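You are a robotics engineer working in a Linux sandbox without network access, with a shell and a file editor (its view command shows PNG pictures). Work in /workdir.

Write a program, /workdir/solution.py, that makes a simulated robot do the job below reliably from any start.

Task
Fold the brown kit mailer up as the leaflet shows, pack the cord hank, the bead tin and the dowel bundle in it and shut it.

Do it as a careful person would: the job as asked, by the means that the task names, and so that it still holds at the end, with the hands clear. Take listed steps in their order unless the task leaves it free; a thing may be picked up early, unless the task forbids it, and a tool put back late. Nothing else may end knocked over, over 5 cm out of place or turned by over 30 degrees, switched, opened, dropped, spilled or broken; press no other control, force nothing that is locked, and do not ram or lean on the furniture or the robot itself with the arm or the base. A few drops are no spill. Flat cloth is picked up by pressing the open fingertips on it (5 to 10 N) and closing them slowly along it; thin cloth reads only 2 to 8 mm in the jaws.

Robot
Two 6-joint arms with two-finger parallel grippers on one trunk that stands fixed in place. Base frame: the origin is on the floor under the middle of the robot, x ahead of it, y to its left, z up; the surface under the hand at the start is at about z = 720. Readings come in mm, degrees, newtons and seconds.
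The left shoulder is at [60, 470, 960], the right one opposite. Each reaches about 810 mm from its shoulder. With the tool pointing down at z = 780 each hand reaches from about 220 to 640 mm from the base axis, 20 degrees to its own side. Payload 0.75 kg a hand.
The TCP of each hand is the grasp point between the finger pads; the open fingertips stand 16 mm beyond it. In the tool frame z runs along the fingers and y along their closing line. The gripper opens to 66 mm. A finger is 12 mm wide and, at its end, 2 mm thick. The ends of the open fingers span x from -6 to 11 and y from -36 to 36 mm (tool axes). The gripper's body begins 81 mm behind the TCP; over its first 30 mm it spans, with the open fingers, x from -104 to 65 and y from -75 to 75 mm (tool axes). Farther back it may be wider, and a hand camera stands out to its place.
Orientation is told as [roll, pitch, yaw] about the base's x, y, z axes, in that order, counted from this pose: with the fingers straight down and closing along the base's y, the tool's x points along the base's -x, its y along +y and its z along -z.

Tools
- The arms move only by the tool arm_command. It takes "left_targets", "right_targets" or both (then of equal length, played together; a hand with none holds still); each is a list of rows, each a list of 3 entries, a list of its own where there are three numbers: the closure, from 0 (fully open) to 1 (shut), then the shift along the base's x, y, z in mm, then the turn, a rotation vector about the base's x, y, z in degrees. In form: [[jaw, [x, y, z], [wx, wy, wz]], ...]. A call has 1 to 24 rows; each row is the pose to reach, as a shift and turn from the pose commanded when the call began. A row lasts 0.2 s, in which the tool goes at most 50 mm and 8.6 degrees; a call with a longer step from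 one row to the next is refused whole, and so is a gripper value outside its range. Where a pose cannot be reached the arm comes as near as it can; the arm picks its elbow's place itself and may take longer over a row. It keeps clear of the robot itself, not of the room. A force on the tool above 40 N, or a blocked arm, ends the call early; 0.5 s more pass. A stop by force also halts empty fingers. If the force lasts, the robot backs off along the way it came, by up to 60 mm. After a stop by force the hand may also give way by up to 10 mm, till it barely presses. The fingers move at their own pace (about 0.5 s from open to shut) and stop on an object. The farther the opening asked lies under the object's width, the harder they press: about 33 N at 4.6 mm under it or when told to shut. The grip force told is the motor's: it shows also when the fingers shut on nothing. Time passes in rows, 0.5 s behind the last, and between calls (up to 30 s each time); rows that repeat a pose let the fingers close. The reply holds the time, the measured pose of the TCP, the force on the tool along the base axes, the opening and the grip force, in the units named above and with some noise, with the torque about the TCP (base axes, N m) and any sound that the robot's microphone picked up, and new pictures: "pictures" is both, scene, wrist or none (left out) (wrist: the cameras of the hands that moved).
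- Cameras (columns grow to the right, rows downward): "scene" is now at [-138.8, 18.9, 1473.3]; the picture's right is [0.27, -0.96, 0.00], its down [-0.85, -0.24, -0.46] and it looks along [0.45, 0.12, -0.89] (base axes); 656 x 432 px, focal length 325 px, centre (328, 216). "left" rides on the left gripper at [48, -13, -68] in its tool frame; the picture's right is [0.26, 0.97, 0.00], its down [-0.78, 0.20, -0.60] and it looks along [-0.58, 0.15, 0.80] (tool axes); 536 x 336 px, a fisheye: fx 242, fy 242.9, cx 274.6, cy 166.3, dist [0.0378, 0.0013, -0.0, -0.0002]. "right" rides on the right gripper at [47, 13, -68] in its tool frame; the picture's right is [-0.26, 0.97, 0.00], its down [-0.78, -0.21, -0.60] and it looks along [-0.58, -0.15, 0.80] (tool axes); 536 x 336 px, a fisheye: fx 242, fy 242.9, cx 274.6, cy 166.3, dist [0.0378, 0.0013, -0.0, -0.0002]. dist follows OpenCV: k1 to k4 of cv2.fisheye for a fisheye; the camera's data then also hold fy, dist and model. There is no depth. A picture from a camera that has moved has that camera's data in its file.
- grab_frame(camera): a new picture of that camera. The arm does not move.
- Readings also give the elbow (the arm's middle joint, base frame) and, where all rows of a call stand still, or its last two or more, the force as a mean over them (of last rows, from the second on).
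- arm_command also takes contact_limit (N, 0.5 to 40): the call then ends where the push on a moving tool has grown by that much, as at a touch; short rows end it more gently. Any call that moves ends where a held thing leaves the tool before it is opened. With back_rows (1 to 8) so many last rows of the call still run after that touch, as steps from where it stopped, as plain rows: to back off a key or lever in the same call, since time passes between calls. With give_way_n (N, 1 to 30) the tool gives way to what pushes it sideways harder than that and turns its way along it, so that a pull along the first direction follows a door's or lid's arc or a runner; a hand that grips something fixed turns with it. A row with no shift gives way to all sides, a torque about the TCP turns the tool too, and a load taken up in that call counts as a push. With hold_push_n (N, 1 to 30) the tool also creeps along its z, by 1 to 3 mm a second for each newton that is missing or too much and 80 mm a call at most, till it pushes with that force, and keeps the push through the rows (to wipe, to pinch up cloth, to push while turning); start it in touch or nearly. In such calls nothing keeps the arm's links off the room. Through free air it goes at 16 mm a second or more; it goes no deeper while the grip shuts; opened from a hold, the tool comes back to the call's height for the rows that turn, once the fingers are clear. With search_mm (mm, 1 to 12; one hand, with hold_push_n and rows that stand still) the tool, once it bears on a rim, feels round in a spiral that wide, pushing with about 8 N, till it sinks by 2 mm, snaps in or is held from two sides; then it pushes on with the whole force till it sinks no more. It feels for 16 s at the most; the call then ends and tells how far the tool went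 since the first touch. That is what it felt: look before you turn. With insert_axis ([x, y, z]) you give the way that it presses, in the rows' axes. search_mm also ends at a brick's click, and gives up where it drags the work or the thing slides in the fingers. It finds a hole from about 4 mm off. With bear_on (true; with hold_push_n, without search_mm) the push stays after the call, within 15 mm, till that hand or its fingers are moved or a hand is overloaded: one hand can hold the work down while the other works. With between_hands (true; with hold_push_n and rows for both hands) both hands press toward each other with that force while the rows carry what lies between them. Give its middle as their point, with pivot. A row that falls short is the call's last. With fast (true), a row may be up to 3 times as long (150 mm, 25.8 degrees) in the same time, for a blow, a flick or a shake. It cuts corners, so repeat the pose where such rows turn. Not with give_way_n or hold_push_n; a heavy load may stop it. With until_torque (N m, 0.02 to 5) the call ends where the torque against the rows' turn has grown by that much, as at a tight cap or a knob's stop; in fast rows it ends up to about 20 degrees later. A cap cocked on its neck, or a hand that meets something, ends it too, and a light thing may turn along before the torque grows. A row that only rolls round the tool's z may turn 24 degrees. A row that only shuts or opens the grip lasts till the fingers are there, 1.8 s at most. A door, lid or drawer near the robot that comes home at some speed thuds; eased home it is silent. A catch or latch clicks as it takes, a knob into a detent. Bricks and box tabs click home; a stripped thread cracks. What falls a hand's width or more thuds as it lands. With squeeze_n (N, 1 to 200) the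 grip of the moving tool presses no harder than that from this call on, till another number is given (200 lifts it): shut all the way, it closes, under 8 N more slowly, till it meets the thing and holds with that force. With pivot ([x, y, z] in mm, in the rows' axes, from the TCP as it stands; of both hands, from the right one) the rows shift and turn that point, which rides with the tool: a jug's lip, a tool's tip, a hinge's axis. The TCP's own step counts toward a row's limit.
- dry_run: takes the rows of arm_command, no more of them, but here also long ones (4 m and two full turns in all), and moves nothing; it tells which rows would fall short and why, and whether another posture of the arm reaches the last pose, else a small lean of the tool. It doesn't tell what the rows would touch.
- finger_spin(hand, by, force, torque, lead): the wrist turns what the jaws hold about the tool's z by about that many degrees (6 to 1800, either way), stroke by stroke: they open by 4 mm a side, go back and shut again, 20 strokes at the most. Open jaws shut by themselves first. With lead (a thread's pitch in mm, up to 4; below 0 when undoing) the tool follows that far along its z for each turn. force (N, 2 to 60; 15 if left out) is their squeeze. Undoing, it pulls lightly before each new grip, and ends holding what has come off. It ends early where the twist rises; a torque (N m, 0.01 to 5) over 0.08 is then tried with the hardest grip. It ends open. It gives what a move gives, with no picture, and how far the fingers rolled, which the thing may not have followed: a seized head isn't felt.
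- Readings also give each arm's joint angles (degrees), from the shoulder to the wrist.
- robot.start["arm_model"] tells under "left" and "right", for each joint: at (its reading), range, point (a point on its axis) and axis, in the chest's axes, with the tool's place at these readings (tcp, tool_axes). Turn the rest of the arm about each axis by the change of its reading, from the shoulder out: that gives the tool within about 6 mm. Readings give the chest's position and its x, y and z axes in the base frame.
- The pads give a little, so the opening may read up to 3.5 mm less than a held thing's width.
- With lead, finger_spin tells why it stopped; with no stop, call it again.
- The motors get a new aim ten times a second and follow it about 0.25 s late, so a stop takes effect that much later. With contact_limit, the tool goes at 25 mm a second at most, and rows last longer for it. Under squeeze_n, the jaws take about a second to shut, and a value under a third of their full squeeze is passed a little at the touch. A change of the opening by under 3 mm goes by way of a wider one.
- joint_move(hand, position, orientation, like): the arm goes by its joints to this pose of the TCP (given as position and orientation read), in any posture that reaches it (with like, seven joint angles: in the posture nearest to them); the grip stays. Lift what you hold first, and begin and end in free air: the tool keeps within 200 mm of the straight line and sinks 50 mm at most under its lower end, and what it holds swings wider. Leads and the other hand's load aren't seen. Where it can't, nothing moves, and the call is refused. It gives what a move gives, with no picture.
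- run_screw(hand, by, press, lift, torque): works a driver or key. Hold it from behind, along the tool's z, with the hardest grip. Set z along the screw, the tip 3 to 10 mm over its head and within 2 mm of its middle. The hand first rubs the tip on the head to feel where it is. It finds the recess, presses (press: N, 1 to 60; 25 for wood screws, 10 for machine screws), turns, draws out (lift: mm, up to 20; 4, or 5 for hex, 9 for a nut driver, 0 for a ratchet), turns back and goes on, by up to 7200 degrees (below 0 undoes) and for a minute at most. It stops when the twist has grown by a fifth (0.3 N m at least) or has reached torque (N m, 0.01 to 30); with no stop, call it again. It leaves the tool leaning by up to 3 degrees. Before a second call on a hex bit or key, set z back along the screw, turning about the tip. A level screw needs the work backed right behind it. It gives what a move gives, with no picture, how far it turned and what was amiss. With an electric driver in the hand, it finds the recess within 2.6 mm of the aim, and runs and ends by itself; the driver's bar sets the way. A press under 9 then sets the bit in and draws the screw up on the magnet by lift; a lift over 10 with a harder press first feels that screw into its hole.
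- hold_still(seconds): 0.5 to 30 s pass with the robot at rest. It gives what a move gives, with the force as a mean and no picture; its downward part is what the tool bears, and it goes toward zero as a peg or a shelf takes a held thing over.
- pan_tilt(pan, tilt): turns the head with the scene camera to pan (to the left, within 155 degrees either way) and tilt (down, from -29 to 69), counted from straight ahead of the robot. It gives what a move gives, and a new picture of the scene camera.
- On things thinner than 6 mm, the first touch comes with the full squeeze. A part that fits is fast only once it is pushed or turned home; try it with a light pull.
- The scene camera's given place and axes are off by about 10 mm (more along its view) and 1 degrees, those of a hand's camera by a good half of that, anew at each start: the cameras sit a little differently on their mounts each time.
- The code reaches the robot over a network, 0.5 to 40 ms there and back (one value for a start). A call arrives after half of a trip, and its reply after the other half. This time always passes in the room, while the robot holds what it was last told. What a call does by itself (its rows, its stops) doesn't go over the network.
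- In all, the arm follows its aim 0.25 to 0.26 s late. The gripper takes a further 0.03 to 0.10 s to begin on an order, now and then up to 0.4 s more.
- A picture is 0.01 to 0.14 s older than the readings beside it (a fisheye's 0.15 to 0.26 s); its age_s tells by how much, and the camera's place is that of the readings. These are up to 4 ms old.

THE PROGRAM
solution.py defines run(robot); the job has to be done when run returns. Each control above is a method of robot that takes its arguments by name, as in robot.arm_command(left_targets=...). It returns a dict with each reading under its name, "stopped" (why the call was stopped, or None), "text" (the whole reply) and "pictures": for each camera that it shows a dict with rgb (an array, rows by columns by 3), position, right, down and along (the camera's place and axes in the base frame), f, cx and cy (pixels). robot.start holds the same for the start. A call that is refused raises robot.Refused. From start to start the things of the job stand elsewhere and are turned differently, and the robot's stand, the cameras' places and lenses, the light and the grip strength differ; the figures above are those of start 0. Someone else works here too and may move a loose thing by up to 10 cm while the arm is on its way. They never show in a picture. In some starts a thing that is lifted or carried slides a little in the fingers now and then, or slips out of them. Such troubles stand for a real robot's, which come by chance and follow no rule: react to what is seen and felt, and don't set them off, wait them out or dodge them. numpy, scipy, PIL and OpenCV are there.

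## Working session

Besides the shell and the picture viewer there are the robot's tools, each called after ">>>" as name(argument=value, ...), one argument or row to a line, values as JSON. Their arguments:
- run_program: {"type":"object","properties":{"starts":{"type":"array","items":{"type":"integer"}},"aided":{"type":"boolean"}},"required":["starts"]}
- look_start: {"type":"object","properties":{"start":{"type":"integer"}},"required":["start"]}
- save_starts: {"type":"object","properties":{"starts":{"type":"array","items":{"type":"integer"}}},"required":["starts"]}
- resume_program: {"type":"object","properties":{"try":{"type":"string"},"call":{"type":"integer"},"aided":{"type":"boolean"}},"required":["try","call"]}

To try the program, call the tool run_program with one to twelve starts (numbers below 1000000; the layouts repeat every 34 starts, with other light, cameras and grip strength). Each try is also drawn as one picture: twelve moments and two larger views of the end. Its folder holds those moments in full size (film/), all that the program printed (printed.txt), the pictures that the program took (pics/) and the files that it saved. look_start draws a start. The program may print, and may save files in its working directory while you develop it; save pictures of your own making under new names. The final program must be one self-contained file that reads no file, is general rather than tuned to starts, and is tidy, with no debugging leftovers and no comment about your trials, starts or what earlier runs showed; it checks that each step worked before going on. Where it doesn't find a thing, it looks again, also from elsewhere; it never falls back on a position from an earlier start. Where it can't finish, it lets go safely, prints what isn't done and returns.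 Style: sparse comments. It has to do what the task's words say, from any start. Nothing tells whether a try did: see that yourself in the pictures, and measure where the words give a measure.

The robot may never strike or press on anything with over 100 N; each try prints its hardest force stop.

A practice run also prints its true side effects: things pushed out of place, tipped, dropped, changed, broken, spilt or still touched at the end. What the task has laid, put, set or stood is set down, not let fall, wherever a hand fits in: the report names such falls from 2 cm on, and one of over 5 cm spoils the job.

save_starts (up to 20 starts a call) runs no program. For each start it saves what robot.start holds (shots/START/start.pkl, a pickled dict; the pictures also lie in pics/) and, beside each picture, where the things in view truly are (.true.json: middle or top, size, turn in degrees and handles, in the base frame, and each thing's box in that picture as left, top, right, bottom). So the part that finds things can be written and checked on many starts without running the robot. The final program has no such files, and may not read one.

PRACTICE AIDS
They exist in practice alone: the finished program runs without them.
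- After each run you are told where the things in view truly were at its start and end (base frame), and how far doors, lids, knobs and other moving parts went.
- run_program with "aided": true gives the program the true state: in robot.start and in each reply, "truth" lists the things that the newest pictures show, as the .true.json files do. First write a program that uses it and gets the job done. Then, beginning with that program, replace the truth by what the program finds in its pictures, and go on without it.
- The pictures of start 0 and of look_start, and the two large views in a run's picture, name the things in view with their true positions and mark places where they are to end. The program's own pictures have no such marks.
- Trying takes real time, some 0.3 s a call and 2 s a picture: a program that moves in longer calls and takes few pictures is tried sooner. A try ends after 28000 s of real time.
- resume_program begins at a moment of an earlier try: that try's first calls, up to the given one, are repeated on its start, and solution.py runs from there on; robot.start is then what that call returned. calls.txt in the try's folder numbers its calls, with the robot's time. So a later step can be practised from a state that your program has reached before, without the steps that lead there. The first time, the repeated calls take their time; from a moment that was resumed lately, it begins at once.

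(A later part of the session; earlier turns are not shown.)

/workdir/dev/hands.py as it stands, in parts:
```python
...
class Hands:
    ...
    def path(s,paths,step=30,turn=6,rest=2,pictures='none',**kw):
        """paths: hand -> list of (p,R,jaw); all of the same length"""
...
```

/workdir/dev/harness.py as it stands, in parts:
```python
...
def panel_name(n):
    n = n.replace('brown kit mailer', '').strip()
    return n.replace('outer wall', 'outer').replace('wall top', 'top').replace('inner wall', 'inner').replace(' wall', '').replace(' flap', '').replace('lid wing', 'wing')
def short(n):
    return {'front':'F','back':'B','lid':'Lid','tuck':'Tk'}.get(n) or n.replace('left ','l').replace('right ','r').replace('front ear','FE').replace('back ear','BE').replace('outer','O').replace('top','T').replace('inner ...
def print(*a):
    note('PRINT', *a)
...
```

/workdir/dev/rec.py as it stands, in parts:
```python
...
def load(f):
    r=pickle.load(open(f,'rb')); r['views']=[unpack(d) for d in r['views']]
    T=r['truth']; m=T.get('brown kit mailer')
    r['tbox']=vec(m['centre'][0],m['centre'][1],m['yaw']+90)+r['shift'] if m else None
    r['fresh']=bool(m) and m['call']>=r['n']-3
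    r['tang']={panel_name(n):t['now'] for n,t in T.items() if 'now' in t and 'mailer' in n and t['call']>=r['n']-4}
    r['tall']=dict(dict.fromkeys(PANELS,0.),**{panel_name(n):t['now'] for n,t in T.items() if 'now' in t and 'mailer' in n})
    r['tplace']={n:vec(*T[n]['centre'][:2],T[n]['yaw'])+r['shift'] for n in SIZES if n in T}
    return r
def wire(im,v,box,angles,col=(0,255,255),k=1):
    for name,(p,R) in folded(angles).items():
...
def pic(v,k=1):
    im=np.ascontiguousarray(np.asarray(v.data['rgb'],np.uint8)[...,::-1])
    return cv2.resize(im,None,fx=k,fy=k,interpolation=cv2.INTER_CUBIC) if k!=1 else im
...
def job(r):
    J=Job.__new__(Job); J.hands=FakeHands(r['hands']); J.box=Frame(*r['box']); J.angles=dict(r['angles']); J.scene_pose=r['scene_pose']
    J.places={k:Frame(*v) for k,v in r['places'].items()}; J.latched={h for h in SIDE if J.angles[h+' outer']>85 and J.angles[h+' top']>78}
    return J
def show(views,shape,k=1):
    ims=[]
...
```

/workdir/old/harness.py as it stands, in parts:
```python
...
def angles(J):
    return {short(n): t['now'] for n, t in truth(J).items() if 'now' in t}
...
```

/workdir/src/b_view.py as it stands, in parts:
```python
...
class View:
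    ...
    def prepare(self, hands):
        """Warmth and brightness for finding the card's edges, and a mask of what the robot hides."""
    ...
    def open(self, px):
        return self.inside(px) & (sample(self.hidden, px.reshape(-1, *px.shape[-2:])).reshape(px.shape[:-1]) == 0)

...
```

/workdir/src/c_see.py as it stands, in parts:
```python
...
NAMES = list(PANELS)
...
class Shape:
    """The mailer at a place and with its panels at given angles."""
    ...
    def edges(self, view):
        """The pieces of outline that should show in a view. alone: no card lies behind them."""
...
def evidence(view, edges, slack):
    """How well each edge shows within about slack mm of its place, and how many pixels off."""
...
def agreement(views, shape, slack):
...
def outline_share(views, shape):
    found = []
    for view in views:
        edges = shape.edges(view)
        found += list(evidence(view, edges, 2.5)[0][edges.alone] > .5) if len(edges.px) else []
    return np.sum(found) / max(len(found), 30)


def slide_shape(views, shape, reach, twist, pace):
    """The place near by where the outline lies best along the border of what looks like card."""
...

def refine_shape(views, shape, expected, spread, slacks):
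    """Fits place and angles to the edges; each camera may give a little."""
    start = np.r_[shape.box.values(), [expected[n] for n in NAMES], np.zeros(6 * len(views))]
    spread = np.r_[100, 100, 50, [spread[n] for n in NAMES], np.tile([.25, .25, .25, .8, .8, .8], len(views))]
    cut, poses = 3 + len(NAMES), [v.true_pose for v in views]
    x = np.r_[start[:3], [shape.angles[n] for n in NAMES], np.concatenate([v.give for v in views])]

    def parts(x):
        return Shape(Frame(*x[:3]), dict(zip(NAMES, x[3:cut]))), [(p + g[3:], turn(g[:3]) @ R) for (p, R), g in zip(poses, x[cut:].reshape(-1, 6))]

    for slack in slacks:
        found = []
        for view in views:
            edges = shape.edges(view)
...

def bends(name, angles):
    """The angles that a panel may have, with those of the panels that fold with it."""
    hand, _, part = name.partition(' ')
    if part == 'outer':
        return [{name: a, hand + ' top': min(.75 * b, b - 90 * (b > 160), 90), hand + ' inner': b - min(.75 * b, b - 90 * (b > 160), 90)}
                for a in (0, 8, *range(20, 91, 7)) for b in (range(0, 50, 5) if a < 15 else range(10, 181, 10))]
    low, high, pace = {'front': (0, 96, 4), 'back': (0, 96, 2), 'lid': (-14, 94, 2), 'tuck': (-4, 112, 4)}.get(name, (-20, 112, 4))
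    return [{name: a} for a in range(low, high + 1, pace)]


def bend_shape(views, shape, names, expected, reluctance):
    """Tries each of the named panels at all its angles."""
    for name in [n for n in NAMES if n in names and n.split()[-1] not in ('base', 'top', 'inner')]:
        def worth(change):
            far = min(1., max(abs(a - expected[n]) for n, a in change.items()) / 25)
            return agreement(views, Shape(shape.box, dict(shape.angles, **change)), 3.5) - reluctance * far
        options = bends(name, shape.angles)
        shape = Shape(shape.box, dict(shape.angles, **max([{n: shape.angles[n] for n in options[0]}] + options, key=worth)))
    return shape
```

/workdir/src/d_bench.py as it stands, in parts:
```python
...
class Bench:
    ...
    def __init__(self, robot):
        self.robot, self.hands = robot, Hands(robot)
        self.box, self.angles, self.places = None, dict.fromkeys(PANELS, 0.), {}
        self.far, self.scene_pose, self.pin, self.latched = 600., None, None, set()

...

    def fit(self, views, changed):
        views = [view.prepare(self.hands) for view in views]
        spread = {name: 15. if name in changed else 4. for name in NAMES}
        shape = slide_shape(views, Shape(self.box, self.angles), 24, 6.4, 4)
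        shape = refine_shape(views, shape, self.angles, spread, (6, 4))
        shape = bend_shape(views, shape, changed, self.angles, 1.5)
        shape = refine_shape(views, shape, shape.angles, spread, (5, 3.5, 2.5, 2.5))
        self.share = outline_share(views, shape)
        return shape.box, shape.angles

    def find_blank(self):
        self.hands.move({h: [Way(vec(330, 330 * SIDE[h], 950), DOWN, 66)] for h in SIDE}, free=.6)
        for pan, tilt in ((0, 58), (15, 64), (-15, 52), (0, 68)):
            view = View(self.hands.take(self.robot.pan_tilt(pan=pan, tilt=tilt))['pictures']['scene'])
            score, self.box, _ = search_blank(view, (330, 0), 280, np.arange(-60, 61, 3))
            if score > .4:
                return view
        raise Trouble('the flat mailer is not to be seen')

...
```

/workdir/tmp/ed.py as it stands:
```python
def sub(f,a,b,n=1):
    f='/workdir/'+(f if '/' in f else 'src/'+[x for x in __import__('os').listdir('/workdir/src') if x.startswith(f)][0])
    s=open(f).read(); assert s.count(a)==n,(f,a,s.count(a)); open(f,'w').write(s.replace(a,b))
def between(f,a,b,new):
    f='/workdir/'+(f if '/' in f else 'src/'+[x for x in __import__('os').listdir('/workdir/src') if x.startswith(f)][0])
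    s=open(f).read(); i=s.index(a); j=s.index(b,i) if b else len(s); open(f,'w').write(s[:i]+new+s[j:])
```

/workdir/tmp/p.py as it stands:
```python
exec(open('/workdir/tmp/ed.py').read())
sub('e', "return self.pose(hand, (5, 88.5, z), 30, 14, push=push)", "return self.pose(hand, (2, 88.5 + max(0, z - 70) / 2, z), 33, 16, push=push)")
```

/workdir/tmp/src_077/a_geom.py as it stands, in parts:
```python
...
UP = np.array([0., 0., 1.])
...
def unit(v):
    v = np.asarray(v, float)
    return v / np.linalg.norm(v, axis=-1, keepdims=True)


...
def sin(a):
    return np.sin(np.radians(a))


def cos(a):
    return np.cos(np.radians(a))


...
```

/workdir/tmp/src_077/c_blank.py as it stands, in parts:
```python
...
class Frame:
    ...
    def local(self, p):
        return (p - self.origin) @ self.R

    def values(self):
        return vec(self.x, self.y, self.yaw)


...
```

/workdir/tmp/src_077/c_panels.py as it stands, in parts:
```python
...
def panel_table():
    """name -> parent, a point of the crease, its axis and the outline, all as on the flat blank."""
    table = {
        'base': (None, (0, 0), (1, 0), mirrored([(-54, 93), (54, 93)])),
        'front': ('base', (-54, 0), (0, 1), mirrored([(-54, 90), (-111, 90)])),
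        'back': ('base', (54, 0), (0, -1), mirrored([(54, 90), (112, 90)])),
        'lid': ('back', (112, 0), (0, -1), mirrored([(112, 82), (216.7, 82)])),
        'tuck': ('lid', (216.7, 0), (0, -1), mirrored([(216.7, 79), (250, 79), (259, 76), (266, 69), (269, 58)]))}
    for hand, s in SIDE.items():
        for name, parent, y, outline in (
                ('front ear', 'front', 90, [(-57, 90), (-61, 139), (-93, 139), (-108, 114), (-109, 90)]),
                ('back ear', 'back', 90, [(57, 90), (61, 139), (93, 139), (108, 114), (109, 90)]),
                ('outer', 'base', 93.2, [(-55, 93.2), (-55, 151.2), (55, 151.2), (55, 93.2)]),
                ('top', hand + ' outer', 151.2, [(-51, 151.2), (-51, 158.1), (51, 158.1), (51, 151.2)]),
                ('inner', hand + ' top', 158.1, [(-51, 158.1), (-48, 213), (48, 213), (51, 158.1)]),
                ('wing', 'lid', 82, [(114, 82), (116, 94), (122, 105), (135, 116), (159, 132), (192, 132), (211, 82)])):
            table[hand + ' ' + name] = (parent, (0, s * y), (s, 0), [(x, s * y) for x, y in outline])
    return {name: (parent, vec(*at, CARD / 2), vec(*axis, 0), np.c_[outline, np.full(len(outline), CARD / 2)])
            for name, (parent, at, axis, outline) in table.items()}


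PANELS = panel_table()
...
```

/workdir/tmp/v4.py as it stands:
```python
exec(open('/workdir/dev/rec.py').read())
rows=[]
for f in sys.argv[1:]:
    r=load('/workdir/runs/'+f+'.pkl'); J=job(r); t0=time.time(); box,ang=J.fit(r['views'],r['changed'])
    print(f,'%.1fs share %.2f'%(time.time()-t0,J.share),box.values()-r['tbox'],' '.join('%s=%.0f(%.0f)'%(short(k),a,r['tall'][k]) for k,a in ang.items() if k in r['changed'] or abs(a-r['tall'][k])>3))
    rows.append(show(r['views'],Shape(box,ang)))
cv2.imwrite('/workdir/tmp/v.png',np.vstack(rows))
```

View /workdir/tmp/v.png

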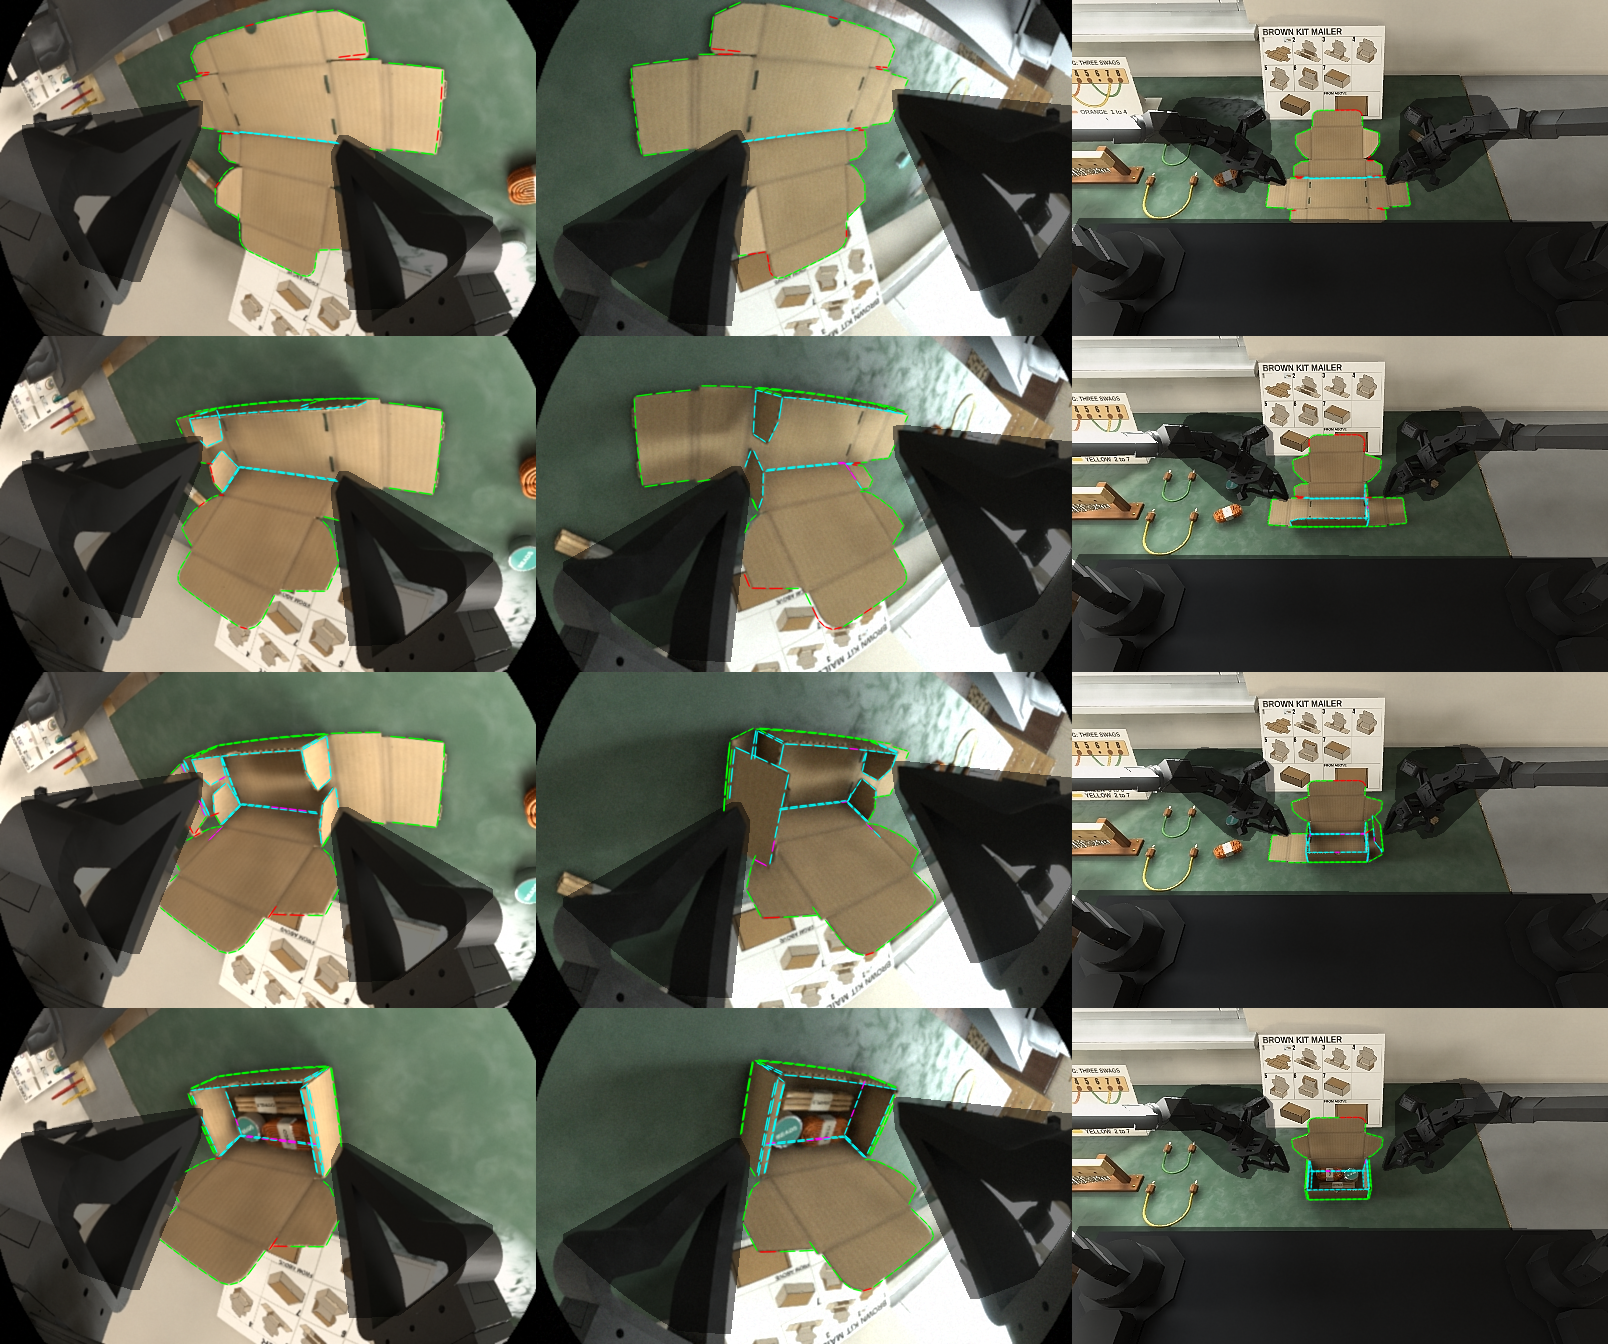

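```bash
cd /workdir; cat > dev/ev.py <<'E'
"ev.py glob [perturb]: fit against the truth"
import os; os.environ['OMP_NUM_THREADS']=os.environ['OPENBLAS_NUM_THREADS']='1'
exec(open('/workdir/dev/rec.py').read()); cv2.setNumThreads(1)
from multiprocessing import Pool
MODE=sys.argv[2] if len(sys.argv)>2 else ''
def merged(a):
    a={short(k):v for k,v in a.items()}
    for s in 'lr':
        if s+'I' in a and s+'T' in a: a[s+'I']+=a[s+'T']
        else: a.pop(s+'I',0)
        a.pop(s+'T',0)
    if 'B' in a and 'Lid' in a: a['slope']=a['B']+a['Lid']
    return a
def one(f):
    r=load(f)
    if len(r['views'])<3 or not r['fresh']: return None
    J=job(r); rng=np.random.default_rng(r['n'])
    if MODE=='move':
        a=rng.uniform(0,360); J.box=Frame(*(r['tbox']+(100*cos(a),100*sin(a),rng.uniform(-20,20))))
    if MODE=='stale':
        prev=[g for g in sorted(glob.glob(os.path.dirname(f)+'/box_*.pkl')) if g<f]
        if not prev: return None
        T=pickle.load(open(prev[-1],'rb'))['truth']; old={panel_name(n):t['now'] for n,t in T.items() if 'now' in t and 'mailer' in n}
        J.angles.update({k:old.get(k,0.) for k in r['changed']})
    if MODE=='fail':
        nxt=[g for g in sorted(glob.glob(os.path.dirname(f)+'/box_*.pkl')) if g>f]
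        if not nxt: return None
        n=pickle.load(open(nxt[0],'rb')); r['changed']=n['changed']; J.angles=dict(r['tall']); J.angles.update({k:n['angles'][k] for k in n['changed']}); J.box=Frame(*r['tbox'])
    t0=time.process_time()
    try: box,ang=J.fit(r['views'],r['changed'])
    except Trouble: return f,np.full(3,99.),{},0,0,{},()
    T,A=merged(r['tang']),merged(ang)
    return f,box.values()-r['tbox'],{k:A[k]-T[k] for k in T},J.share,time.process_time()-t0,T,[short(c) for c in r['changed']]
if __name__=='__main__':
    fs=sorted(sum([glob.glob('/workdir/runs/%s*/box_*.pkl'%g) for g in sys.argv[1].split(',')],[]))[::int(sys.argv[3]) if len(sys.argv)>3 else 1]
    with Pool(2) as p: R=[x for x in p.map(one,fs,4) if x]
    pickle.dump(R,open('/workdir/tmp/ev.pkl','wb'))
    E=np.array([x[1] for x in R]); print(len(R),'box median',np.median(E,0),'p90',np.percentile(abs(E),90,axis=0),'max',abs(E).max(0),'share',np.percentile([x[3] for x in R],[0,5,50]).round(2).tolist(),'cpu',np.percentile([x[4] for x in R],[50,100]))
    for k in sorted({k for x in R for k in x[2]}):
        s=k.ljust(6)
        for lo,hi in ((-30,4),(4,65),(65,300)):
            e=np.array([x[2][k] for x in R if k in x[2] and lo<x[5][k]<=hi])
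            s+=(' n%3d med %4.1f p90 %4.1f max %3.0f |'%(len(e),np.median(e),np.percentile(abs(e),90),abs(e).max()) if len(e) else ' '*32+'|')
        print(s)
    bad=[x for x in R if abs(x[1]).max()>6 or any(abs(e)>(14 if k[1:]=='I' or k[-1]=='E' else 9) for k,e in x[2].items())]
    print(len(bad),'bad')
    for x in bad[:25]: print(x[0][14:-4],x[1],'%.2f'%x[3],' '.join('%s%s=%.0f%+.0f'%('*'*(k in x[6]),k,x[5][k],e) for k,e in x[2].items() if abs(e)>7))
E
time python3 dev/ev.py 076,077,078,079
```

```text
402 box median [-1.1 -1.4 -0.2] p90 [2.3 2.6 0.9] max [4.7 3.8 1.5] share [0.47, 0.73, 0.92] cpu [0.6 1. ]
B      n 17 med  1.1 p90 68.4 max  69 | n 15 med  0.4 p90  3.4 max   5 | n297 med -1.1 p90  2.0 max   5 |
F      n 60 med  0.2 p90  1.5 max   3 | n 15 med -1.1 p90  3.0 max   4 | n299 med -0.4 p90  2.0 max   9 |
Lid    n294 med  2.7 p90  3.9 max   7 | n  4 med -1.5 p90  1.6 max   2 | n  4 med  4.8 p90 14.1 max  18 |
Tk     n212 med  0.2 p90  2.3 max   4 | n  5 med  0.9 p90  6.9 max  10 | n 62 med -3.0 p90  5.5 max  16 |
lBE    n127 med  0.8 p90  2.8 max   8 |                                | n216 med -0.1 p90  2.4 max   9 |
lFE    n127 med  0.5 p90  1.9 max   3 |                                | n274 med -0.1 p90  2.6 max   8 |
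lI     n168 med  0.3 p90  2.2 max   3 | n 25 med -6.5 p90  7.5 max   9 | n134 med -0.5 p90  4.4 max  61 |
lO     n249 med  0.3 p90  1.9 max   4 | n 20 med -1.8 p90  3.0 max  41 | n118 med -0.1 p90  1.2 max   3 |
lW     n323 med -0.9 p90  2.6 max  10 | n  8 med  1.6 p90  5.0 max   9 | n 30 med  0.3 p90  3.1 max   4 |
rBE    n 78 med  1.3 p90  4.4 max   8 |                                | n238 med -0.0 p90  1.9 max   5 |
rFE    n 93 med  0.4 p90  1.5 max   2 | n 19 med  1.5 p90  3.3 max   6 | n290 med -0.0 p90  1.8 max  10 |
rI     n147 med -0.2 p90  1.7 max   4 | n 23 med -6.0 p90  9.2 max  16 | n220 med -3.8 p90  5.8 max  61 |
rO     n174 med  1.3 p90  2.6 max   5 | n 54 med -2.1 p90  3.0 max  37 | n174 med -0.1 p90  2.4 max   4 |
rW     n339 med -1.0 p90  2.4 max   7 | n 35 med  0.8 p90  4.4 max   5 | n 14 med -0.2 p90  3.2 max   5 |
slope  n  7 med  0.0 p90  0.5 max   1 |                                | n282 med  1.7 p90  2.5 max  16 |
12 bad
076_start11/box_375 [-1.2 -2.1  0.1] 0.87 rW=-1+7 *lW=8+9 *Tk=61+10
076_start11/box_430 [-4.7 -3.7  0.7] 0.90 *Lid=78+18 *Tk=97-16 slope=169+16
077_start0/box_472 [-1.  -3.2  0.4] 0.75 lI=117+61 lO=52+41
077_start23/box_441 [-0.1 -1.3 -0.4] 0.78 rO=52+37 rI=116+61
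077_start30/box_246 [-1.6  1.1 -0.1] 0.90 *rI=61-16
077_start32/box_090 [-0.7  0.7  1.1] 0.47 *B=0+69
077_start32/box_103 [-0.8  0.7  1.1] 0.48 *B=0+68
077_start32/box_116 [-0.9  1.1  1.1] 0.47 *B=0+68
077_start32/box_129 [-0.7  0.4  1.2] 0.47 *B=0+69
077_start32/box_142 [-0.8  0.2  0.1] 0.47 *B=0+66
078_start32/box_460 [ 0.8 -0.5  0.1] 0.84 *lW=-1-10
078_start9/box_307 [-1.1  0.7 -1.2] 0.94 *lI=179-19
real	1m58.139s
user	3m46.878s
sys	0m1.950s
```

```bash
cd /workdir; cat > tmp/g1.py <<'E'
exec(open('/workdir/dev/rec.py').read())
S=[]
for f in glob.glob('/workdir/runs/07[6-9]*/log.pkl'):
    for e in pickle.load(open(f,'rb'))[::3]:
        T=e['truth']; m=T.get('brown kit mailer')
        if not m or m['tilt']>0 or m['centre'][2]!=721: continue
        ang={panel_name(n):t['now'] for n,t in T.items() if 'now' in t and 'mailer' in n}
        for n,t in T.items():
            k=panel_name(n)
            if 'now' in t and 'mailer' in n:
                chain=[]; c=k
                while c!='base': chain.append(c); c=PANELS[c][0]
                if all(c in ang for c in chain):
                    L=Frame(m['centre'][0],m['centre'][1],m['yaw']+90).local(np.array(t['centre'],float)); s=-1 if 'right' in k else 1
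                    S.append((k.replace('right','left'),tuple(ang[c] for c in chain),L*(1,s,1)))
K=[k for k in PANELS if k!='base' and 'right' not in k]
D={k:(np.array([s[1] for s in S if s[0]==k]),np.array([s[2] for s in S if s[0]==k])) for k in K}
def res(x):
    X=dict(zip(K,x.reshape(-1,4))); out=[]
    for k in K:
        A,L=D[k]; P=np.tile(np.r_[X[k][2:],1.4],(len(A),1)); c=k; i=0
        while c!='base':
            _,at,ax,_=PANELS[c]; o=unit(np.cross(UP,ax)); o*=np.sign(o@at); h=at+o*X[c][0]+UP*X[c][1]
            P=Rotation.from_rotvec(np.outer(A[:,i],ax),degrees=True).apply(P-h)+h; c=PANELS[c][0]; i+=1
        out.append((P-L).ravel())
    return np.concatenate(out+[x.reshape(-1,4)[:,:2].ravel()*.5])
x0=np.array([np.r_[0,0,PANELS[k][3].mean(0)[:2]] for k in K]).ravel()
r=least_squares(res,x0,loss='soft_l1'); print(np.std(r.fun))
np.set_printoptions(precision=2)
for k,v in zip(K,r.x.reshape(-1,4)): print(k.ljust(16),len(D[k][0]),PANELS[k][1][:2],'d along, dz',v[:2],'centre',v[2:])
E
python3 tmp/g1.py; python3 -c "
import json;d=json.load(open('/workdir/shots/0/pics/000_scene.true.json'))
for t in (d if isinstance(d,list) else d['things']): print(t['name'],t.get('size'),t.get('centre'))" 2>&1 | head -30
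```

```text
0.5235144320444421
front            1226 [-54.   0.] d along, dz [-0.02  0.02] centre [-82.72  -0.01]
back             1054 [54.  0.] d along, dz [-0.15  0.14] centre [83.12 -0.02]
lid              472 [112.   0.] d along, dz [-0.19 -0.21] centre [164.4   -0.02]
tuck             175 [216.7   0. ] d along, dz [-0.28  0.02] centre [241.97   0.01]
left front ear   1962 [ 0. 90.] d along, dz [-0.12  0.03] centre [-81.69 113.59]
left back ear    1672 [ 0. 90.] d along, dz [-0.11  0.01] centre [ 81.47 113.57]
left outer       2889 [ 0.  93.2] d along, dz [-0.07  0.18] centre [  0.02 122.52]
left top         2477 [  0.  151.2] d along, dz [ 0.03 -0.03] centre [  0.01 154.85]
left inner       1994 [  0.  158.1] d along, dz [-0.14  0.09] centre [ -0.02 186.65]
left wing        500 [ 0. 82.] d along, dz [ 0.05 -0.05] centre [164.83 103.16]
brown kit mailer [186.0, 108.0, 3.0] [267.0, 48.0, 721.0]
cord hank [84.0, 41.0, 20.0] [363.0, 245.0, 730.0]
brown kit mailer inside [142.0, 81.0] None
bead tin [44.0, 44.0, 20.0] [518.0, 270.0, 730.0]
dowel bundle [110.0, 25.0, 17.0] [355.0, -247.0, 728.0]
brown kit mailer right lid wing None [430.0, -59.0, 721.0]
brown kit mailer right back ear None [347.0, -68.0, 721.0]
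brown kit mailer right wall top None [264.0, -107.0, 721.0]
brown kit mailer right inner wall None [263.0, -139.0, 721.0]
brown kit mailer right outer wall None [265.0, -75.0, 721.0]
brown kit mailer lid None [432.0, 44.0, 721.0]
brown kit mailer back wall None [351.0, 46.0, 721.0]
brown kit mailer tuck flap None [510.0, 43.0, 721.0]
yellow cord peg [21.0, 21.0, 48.0] [327.0, 367.0, 730.0]
brown kit mailer right front ear None [183.0, -64.0, 721.0]
brown kit mailer left inner wall None [271.0, 234.0, 721.0]
```

```bash
cd /workdir; cat > tmp/g2.py <<'E'
exec(open('/workdir/dev/rec.py').read())
from collections import defaultdict
fs=sorted(glob.glob('/workdir/runs/07[6-9]*/box_*.pkl'))[::2]; M=defaultdict(list); G=defaultdict(list)
for f in fs:
    r=load(f)
    if len(r['views'])<3 or not r['fresh']: continue
    J=job(r); V=[v.prepare(J.hands) for v in r['views']]; sp={n:(.05 if n in r['tang'] else 4) for n in NAMES}
    sh=refine_shape(V,Shape(Frame(*r['tbox']),r['tall']),r['tall'],sp,(5,3.5,2.5))
    for v in V:
        e=sh.edges(v); w,off=evidence(v,e,3.5); G[v.arm.name if v.arm else 'scene'].append(v.give)
        if not v.arm: continue
        for i,a,q,o,s in zip(e.index,e.alone,w,off,e.scale):
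            n=NAMES[EDGE_PANEL[i]]
            if q>.4 and a and n in r['tang']:
                o_=EDGE_OUT[i]*(1,np.sign(EDGE_AT[i][1]) or 1,1); M[n.replace('right ','').replace('left ',''),tuple(np.round(o_[:2],1)+0.),'flat' if abs(sh.R[EDGE_PANEL[i]][2,2])>.9 else 'up'].append(o/s)
for k in sorted(M):
    if len(M[k])>40: print(k[0],[float(x) for x in k[1]],k[2],len(M[k]),'%.1f'%np.median(M[k]),'iqr %.1f'%(np.subtract(*np.percentile(M[k],[75,25]))))
np.set_printoptions(precision=2)
for k in G: print(k,np.mean(G[k],0),np.std(G[k],0))
E
python3 tmp/g2.py | paste - - | column -t -s$'\t'
```

```text
bash: column: command not found
```

```bash
cd /workdir; python3 tmp/g2.py | paste - - 
```

```text
back [0.0, 1.0] up 270 0.1 iqr 0.6	back [1.0, 0.0] up 53 0.2 iqr 0.5
back ear [-1.0, 0.1] up 86 0.2 iqr 0.8	back ear [0.0, -1.0] up 285 -0.3 iqr 0.7
back ear [0.0, 1.0] flat 51 0.2 iqr 0.3	back ear [0.0, 1.0] up 144 0.1 iqr 0.7
back ear [0.9, 0.5] flat 51 0.2 iqr 0.3	back ear [0.9, 0.5] up 274 0.3 iqr 1.4
back ear [1.0, 0.0] up 234 -0.1 iqr 1.4	front [-1.0, 0.0] flat 472 0.2 iqr 0.3
front [-1.0, 0.0] up 185 0.2 iqr 0.9	front [0.0, 1.0] up 730 -0.2 iqr 1.5
front [1.0, 0.0] up 3289 -0.3 iqr 0.4	front ear [-1.0, 0.0] flat 125 0.1 iqr 0.3
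front ear [-0.9, 0.5] flat 266 0.0 iqr 0.5	front ear [-0.9, 0.5] up 52 0.4 iqr 1.1
front ear [0.0, -1.0] up 1011 1.6 iqr 2.4	front ear [0.0, 1.0] flat 293 0.2 iqr 0.7
front ear [0.0, 1.0] up 70 -0.6 iqr 2.0	front ear [1.0, 0.1] up 148 -0.3 iqr 0.7
inner [-1.0, 0.1] flat 939 -0.3 iqr 0.6	inner [0.0, -1.0] flat 101 0.5 iqr 3.8
inner [0.0, -1.0] up 755 3.7 iqr 1.2	inner [0.0, 1.0] flat 1365 1.3 iqr 1.9
inner [1.0, 0.1] flat 902 0.2 iqr 0.9	inner [1.0, 0.1] up 57 0.0 iqr 0.9
lid [0.0, 1.0] up 150 0.2 iqr 1.5	lid [1.0, 0.0] up 320 0.1 iqr 1.2
outer [-1.0, 0.0] flat 889 -0.2 iqr 0.6	outer [-1.0, 0.0] up 519 0.1 iqr 1.7
outer [0.0, -1.0] up 839 0.4 iqr 1.3	outer [0.0, 1.0] up 805 0.2 iqr 0.9
outer [1.0, 0.0] flat 228 -0.1 iqr 1.0	outer [1.0, 0.0] up 291 -0.2 iqr 1.1
top [0.0, -1.0] flat 642 -0.2 iqr 0.8	top [0.0, -1.0] up 143 0.8 iqr 0.9
top [0.0, 1.0] up 57 0.8 iqr 0.8	tuck [-1.0, 0.0] flat 454 -0.8 iqr 1.2
tuck [0.0, 1.0] flat 51 -0.6 iqr 1.2	tuck [0.0, 1.0] up 668 -1.2 iqr 1.6
tuck [0.3, 0.9] up 290 -1.6 iqr 1.5	tuck [0.7, 0.7] up 263 -1.8 iqr 1.3
tuck [1.0, 0.0] flat 78 -0.0 iqr 0.6	tuck [1.0, 0.0] up 1395 -0.2 iqr 0.6
tuck [1.0, 0.3] up 318 -1.2 iqr 0.9	wing [-1.0, 0.2] up 276 -0.9 iqr 1.2
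wing [-0.9, 0.5] up 629 -1.6 iqr 1.4	wing [-0.6, 0.8] up 1672 -0.6 iqr 1.2
wing [0.0, -1.0] up 93 -0.3 iqr 0.7	wing [0.0, 1.0] up 734 -0.8 iqr 1.3
wing [0.9, 0.4] flat 47 0.0 iqr 0.4	wing [0.9, 0.4] up 1405 -0.1 iqr 1.2
left [-0.06 -0.03 -0.03  0.04 -0.1   0.06] [0.09 0.13 0.12 0.26 0.23 0.34]	right [ 0.09  0.01  0.05 -0.04  0.08  0.09] [0.11 0.15 0.11 0.33 0.22 0.28]
scene [-0.   -0.03  0.03  0.    0.02  0.06] [0.06 0.07 0.05 0.09 0.05 0.13]	
```

```bash
cd /workdir; python3 tmp/v4.py 076_start11/box_430 077_start32/box_090 077_start0/box_472 078_start32/box_460
```

```text
076_start11/box_430 0.4s share 0.90 [-4.7 -3.7  0.7] F=87(84) Lid=96(78) Tk=81(97) rW=94(91)
077_start32/box_090 0.6s share 0.47 [-0.7  0.7  1.1] B=69(0) Lid=24(0) rW=44(42)
077_start0/box_472 0.2s share 0.75 [-1.  -3.2  0.4] Lid=3(-0) lBE=89(86) lO=93(52) lT=70(53) lI=108(64) rT=90(94)
078_start32/box_460 0.7s share 0.84 [ 0.8 -0.5  0.1] B=84(85) Lid=-0(-1) lW=-11(-1)
```

View /workdir/tmp/v.png

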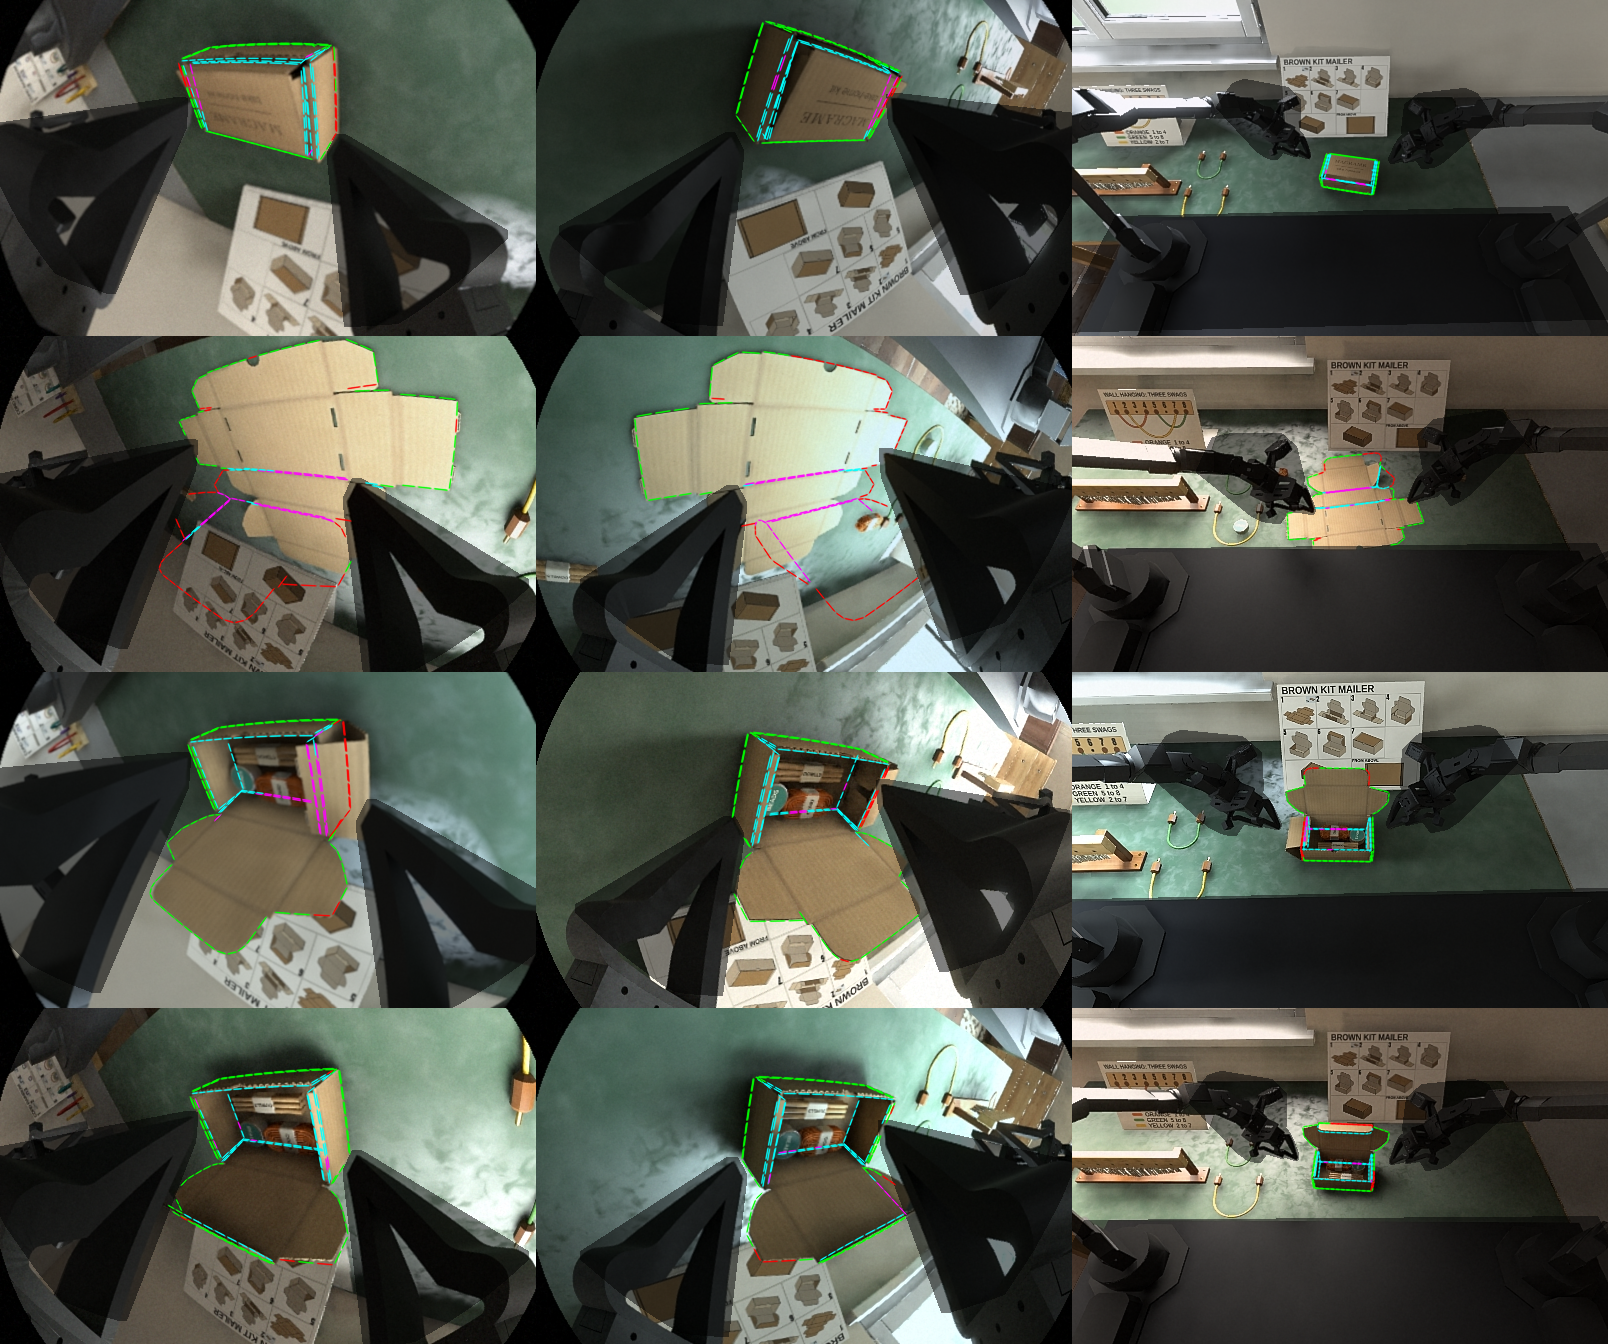

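```bash
cd /workdir; python3 - <<'E'
exec(open('/workdir/tmp/ed.py').read())
sub('c_p',"(-48, 213), (48, 213)","(-48, 214), (48, 214)")
between('src/c_see.py',"def bends(",None,'''def bends(name, angles):
    """The angles that a panel may have, with those of the panels that fold with it."""
    hand, _, part = name.partition(' ')
    if part == 'outer':
        return [{name: a, hand + ' top': min(.7 * b, b / 2 + 16, 90), hand + ' inner': b - min(.7 * b, b / 2 + 16, 90)}
                for a in (0, 8, *range(20, 91, 7)) for b in (range(0, 50, 5) if a < 15 else range(10, 181, 10))]
    if name == 'lid' and angles['tuck'] > 50:
        return [{name: a, 'tuck': t} for a in range(-14, 93, 2) for t in {76, 76 if a < 40 else min(110, 177 - a)}]
    low, high, pace = {'front': (0, 92, 4), 'back': (0, 92, 2), 'lid': (-14, 92, 2), 'tuck': (-4, 112, 4)}.get(name, (-20, 112, 4))
    return [{name: a} for a in range(low, high + 1, pace)]


def surprise(angles, expected):
    return sum(min(1., abs(a - expected[name]) / 25) for name, a in angles.items())


def bend_shape(views, shape, names, expected, reluctance):
    """Tries each of the named panels at all its angles."""
    for name in [n for n in NAMES if n in names and n.split()[-1] not in ('base', 'top', 'inner')]:
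        def worth(change):
            return agreement(views, Shape(shape.box, dict(shape.angles, **change)), 3.5) - reluctance * surprise(change, expected)
        options = bends(name, shape.angles)
        shape = Shape(shape.box, dict(shape.angles, **max([{n: shape.angles[n] for n in options[0]}] + options, key=worth)))
    return shape


def fit_shape(views, shape, names, expected, reluctance):
    """From a guess to the nearest shape that fits: (its worth, the shape)."""
    for view in views:
        (view.p, view.R), view.give = view.true_pose, np.zeros(6)
    shape = refine_shape(views, shape, dict.fromkeys(NAMES, 1.), (6, 4))
    spread = {name: 12. if name in names else 4. for name in NAMES}
    for slacks in ((5, 3.5), (3.5, 2.5, 2.5)):
        shape = refine_shape(views, bend_shape(views, shape, names, expected, reluctance), spread, slacks)
    shape.share = outline_share(views, shape)
    return agreement(views, shape, 2.5) - surprise(shape.angles, expected), shape


def find_shape(views, box, guesses, changed):
    """guesses: sets of angles, the likeliest first. Looks farther afield while the outline fits badly."""
    def best_of(shapes, names, reluctance):
        return max(fits + [fit_shape(views, shape, names, guesses[0], reluctance) for shape in shapes], key=lambda fit: fit[0])

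    fits = []
    fits = [best_of([slide_shape(views, Shape(box, angles), 24, 6.4, 4) for angles in guesses], changed, 1.5)]
    if fits[0][1].share < .72:
        fits = [best_of([slide_shape(views, slide_shape(views, Shape(box, angles), 130, 32, 10), 12, 4.8, 4) for angles in guesses], changed, 1.5)]
    if fits[0][1].share < .85:
        fits = [best_of([fits[0][1]], NAMES, 4)]
    return fits[0][1]
''')
sub('src/c_see.py',"def refine_shape(views, shape, expected, spread, slacks):","def refine_shape(views, shape, spread, slacks):")
sub('src/c_see.py',"[expected[n] for n in NAMES], np.zeros(6 * len(views))]","[shape.angles[n] for n in NAMES], np.zeros(6 * len(views))]")
sub('src/c_see.py',"x = np.r_[start[:3], [shape.angles[n] for n in NAMES], np.concatenate([v.give for v in views])]","x = np.r_[start[:cut], np.concatenate([v.give for v in views])]")
between('d',"    def fit(self","    def find_blank",'''    def fit(self, views, changed):
        guesses = [self.angles] + [self.seen] * (surprise(self.seen, self.angles) > .6)
        if self.angles['lid'] > 80:
            guesses += [dict(self.angles, lid=lid, tuck=177 - lid) for lid in (78, 66)]
        shape = find_shape([view.prepare(self.hands) for view in views], self.box, guesses, changed)
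        self.share, self.seen = shape.share, dict(shape.angles)
        return shape.box, shape.angles

''')
sub('d',"        self.far, self.scene_pose","        self.seen = dict(self.angles)\n        self.far, self.scene_pose")
sub('dev/rec.py',"    return J\n","    J.seen=dict(r['before']); return J\n")
sub('dev/rec.py',"    return r\ndef wire","""    import os; prev=[g for g in sorted(glob.glob(os.path.dirname(f)+'/box_*.pkl')) if g<f]; r['before']=dict(r['angles'])
    if prev or r['n']<100:
        T=pickle.load(open(prev[-1],'rb'))['truth'] if prev else {}; old={panel_name(n):t['now'] for n,t in T.items() if 'now' in t and 'mailer' in n}
        r['before'].update({k:old.get(k,0.) for k in r['changed']})
    return r
def wire""")
between('dev/ev.py',"    if MODE=='stale':","    if MODE=='fail':","    if MODE=='stale': J.angles=dict(r['before'])\n")
sub('dev/ev.py',"J.box=Frame(*r['tbox'])\n","J.box=Frame(*r['tbox']); J.seen=dict(r['tall'])\n")
E
time python3 dev/ev.py 076,077,078,079
```

```text
402 box median [-1.  -1.3 -0.2] p90 [2.2 2.6 0.9] max [4.3 3.9 1.5] share [0.68, 0.75, 0.93] cpu [2.  7.8]
B      n 17 med  1.0 p90  1.5 max   3 | n 15 med  0.0 p90  2.8 max   4 | n297 med -1.2 p90  2.1 max   5 |
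F      n 60 med -0.3 p90  1.3 max   3 | n 15 med -1.2 p90  3.2 max   4 | n299 med -0.4 p90  2.0 max   3 |
Lid    n294 med  2.7 p90  4.2 max   7 | n  4 med -1.5 p90  1.6 max   2 | n  4 med  3.5 p90  5.0 max   5 |
Tk     n212 med  0.1 p90  2.4 max   4 | n  5 med  0.9 p90  6.6 max  10 | n 62 med -2.9 p90  5.4 max   7 |
lBE    n127 med  0.7 p90  2.7 max   9 |                                | n216 med -0.1 p90  2.6 max  11 |
lFE    n127 med  0.2 p90  2.1 max   4 |                                | n274 med -0.1 p90  2.8 max  10 |
lI     n168 med  0.0 p90  2.2 max   4 | n 25 med -4.9 p90  6.7 max   7 | n134 med  0.4 p90  3.7 max  13 |
lO     n249 med  0.2 p90  1.9 max   4 | n 20 med -2.0 p90  2.7 max   3 | n118 med -0.1 p90  1.2 max   2 |
lW     n323 med -0.9 p90  2.6 max  10 | n  8 med  2.0 p90  5.3 max   9 | n 30 med  0.5 p90  3.1 max   4 |
rBE    n 78 med  1.1 p90  5.3 max   8 |                                | n238 med -0.0 p90  2.0 max  12 |
rFE    n 93 med  0.2 p90  1.6 max   4 | n 19 med  1.7 p90  2.4 max   3 | n290 med -0.1 p90  2.3 max  13 |
rI     n147 med -0.7 p90  3.1 max   5 | n 23 med -4.1 p90  8.3 max  10 | n220 med -3.1 p90  5.4 max  10 |
rO     n174 med  1.3 p90  2.9 max   5 | n 54 med -2.0 p90  2.8 max   7 | n174 med -0.0 p90  2.4 max   4 |
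rW     n339 med -0.9 p90  2.4 max   8 | n 35 med  1.2 p90  5.2 max   6 | n 14 med -0.3 p90  3.1 max   5 |
slope  n  7 med  0.0 p90  0.5 max   1 |                                | n282 med  1.7 p90  2.6 max   4 |
2 bad
076_start11/box_375 [-1.2 -2.3  0.1] 0.87 rW=-1+8 *lW=8+9 *Tk=61+10
078_start32/box_446 [ 1.3 -0.3  0. ] 0.86 *lW=-1-10
real	8m10.050s
user	15m56.118s
sys	0m2.062s
```

```bash
cd /workdir; time python3 dev/ev.py 076,078,079 fail 3 | sed -n '1p;/bad/,$p'; time python3 dev/ev.py 076,078,079 move 5 | sed -n '1p;/bad/,$p'
```

```text
86 box median [-1.1 -1.  -0.2] p90 [2.4 2.6 0.9] max [3.1 3.6 1.4] share [0.68, 0.78, 0.91] cpu [1.9 6.4]
2 bad
078_start32/box_387 [ 0.2 -0.   0.4] 0.87 *Tk=0-12
078_start32/box_432 [ 1.5 -0.3  0.5] 0.85 *lW=-1-12
53 box median [-1.2 -0.8 -0.1] p90 [2.4 2.3 0.9] max [2.9 3.5 1.4] share [0.72, 0.77, 0.93] cpu [4. 8.]
1 bad
078_start32/box_446 [ 1.3 -0.3  0. ] 0.86 *lW=-1-10
real	1m36.611s
user	3m10.223s
sys	0m0.652s

real	1m45.129s
user	3m24.924s
sys	0m0.301s
```

```bash
cd /workdir; ls runs/0*/survey_*.pkl | sed 's/runs.//' | tr '\n' ' '; cat > tmp/s1.py <<'E'
exec(open('/workdir/dev/rec.py').read())
rows=[]
for f in sys.argv[1:]:
    r=load(glob.glob('/workdir/runs/'+f+'/survey_*.pkl')[0]); V=r['views'][-3:]
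    rows.append(np.hstack([pic(v) if v.arm else cv2.resize(pic(v)[:336-0],None,fx=1,fy=1) for v in V])); print(f,len(r['views']),r['tplace'])
cv2.imwrite('/workdir/tmp/v.png',np.vstack(rows))
E
python3 tmp/s1.py 078_start15 078_start32 078_start4 076_start11
```

```text
064_start15/survey_014.pkl 064_start30/survey_016.pkl 066_start15/survey_014.pkl 067_start15/survey_013.pkl 067_start23/survey_013.pkl 067_start30/survey_015.pkl 067_start7/survey_014.pkl 068_start0/survey_013.pkl 068_start11/survey_013.pkl 068_start15/survey_013.pkl 068_start23/survey_013.pkl 068_start30/survey_015.pkl 068_start7/survey_014.pkl 071_start0/survey_019.pkl 071_start11/survey_019.pkl 071_start30/survey_021.pkl 071_start7/survey_020.pkl 072_start0/survey_019.pkl 072_start11/survey_019.pkl 072_start30/survey_021.pkl 072_start7/survey_020.pkl 075_start0/survey_019.pkl 075_start11/survey_019.pkl 075_start30/survey_021.pkl 075_start7/survey_020.pkl 076_start0/survey_019.pkl 076_start11/survey_019.pkl 076_start30/survey_021.pkl 076_start7/survey_020.pkl 077_start0/survey_019.pkl 077_start15/survey_019.pkl 077_start23/survey_019.pkl 077_start30/survey_021.pkl 077_start32/survey_019.pkl 077_start4/survey_019.pkl 078_start15/survey_019.pkl 078_start23/survey_019.pkl 078_start30/survey_021.pkl 078_start32/survey_019.pkl 078_start4/survey_019.pkl 078_start9/survey_018.pkl Traceback (most recent call last):
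  File "/workdir/tmp/s1.py", line 4, in <module>
    r=load(glob.glob('/workdir/runs/'+f+'/survey_*.pkl')[0]); V=r['views'][-3:]
  File "<string>", line 22, in load
KeyError: 'changed'
```

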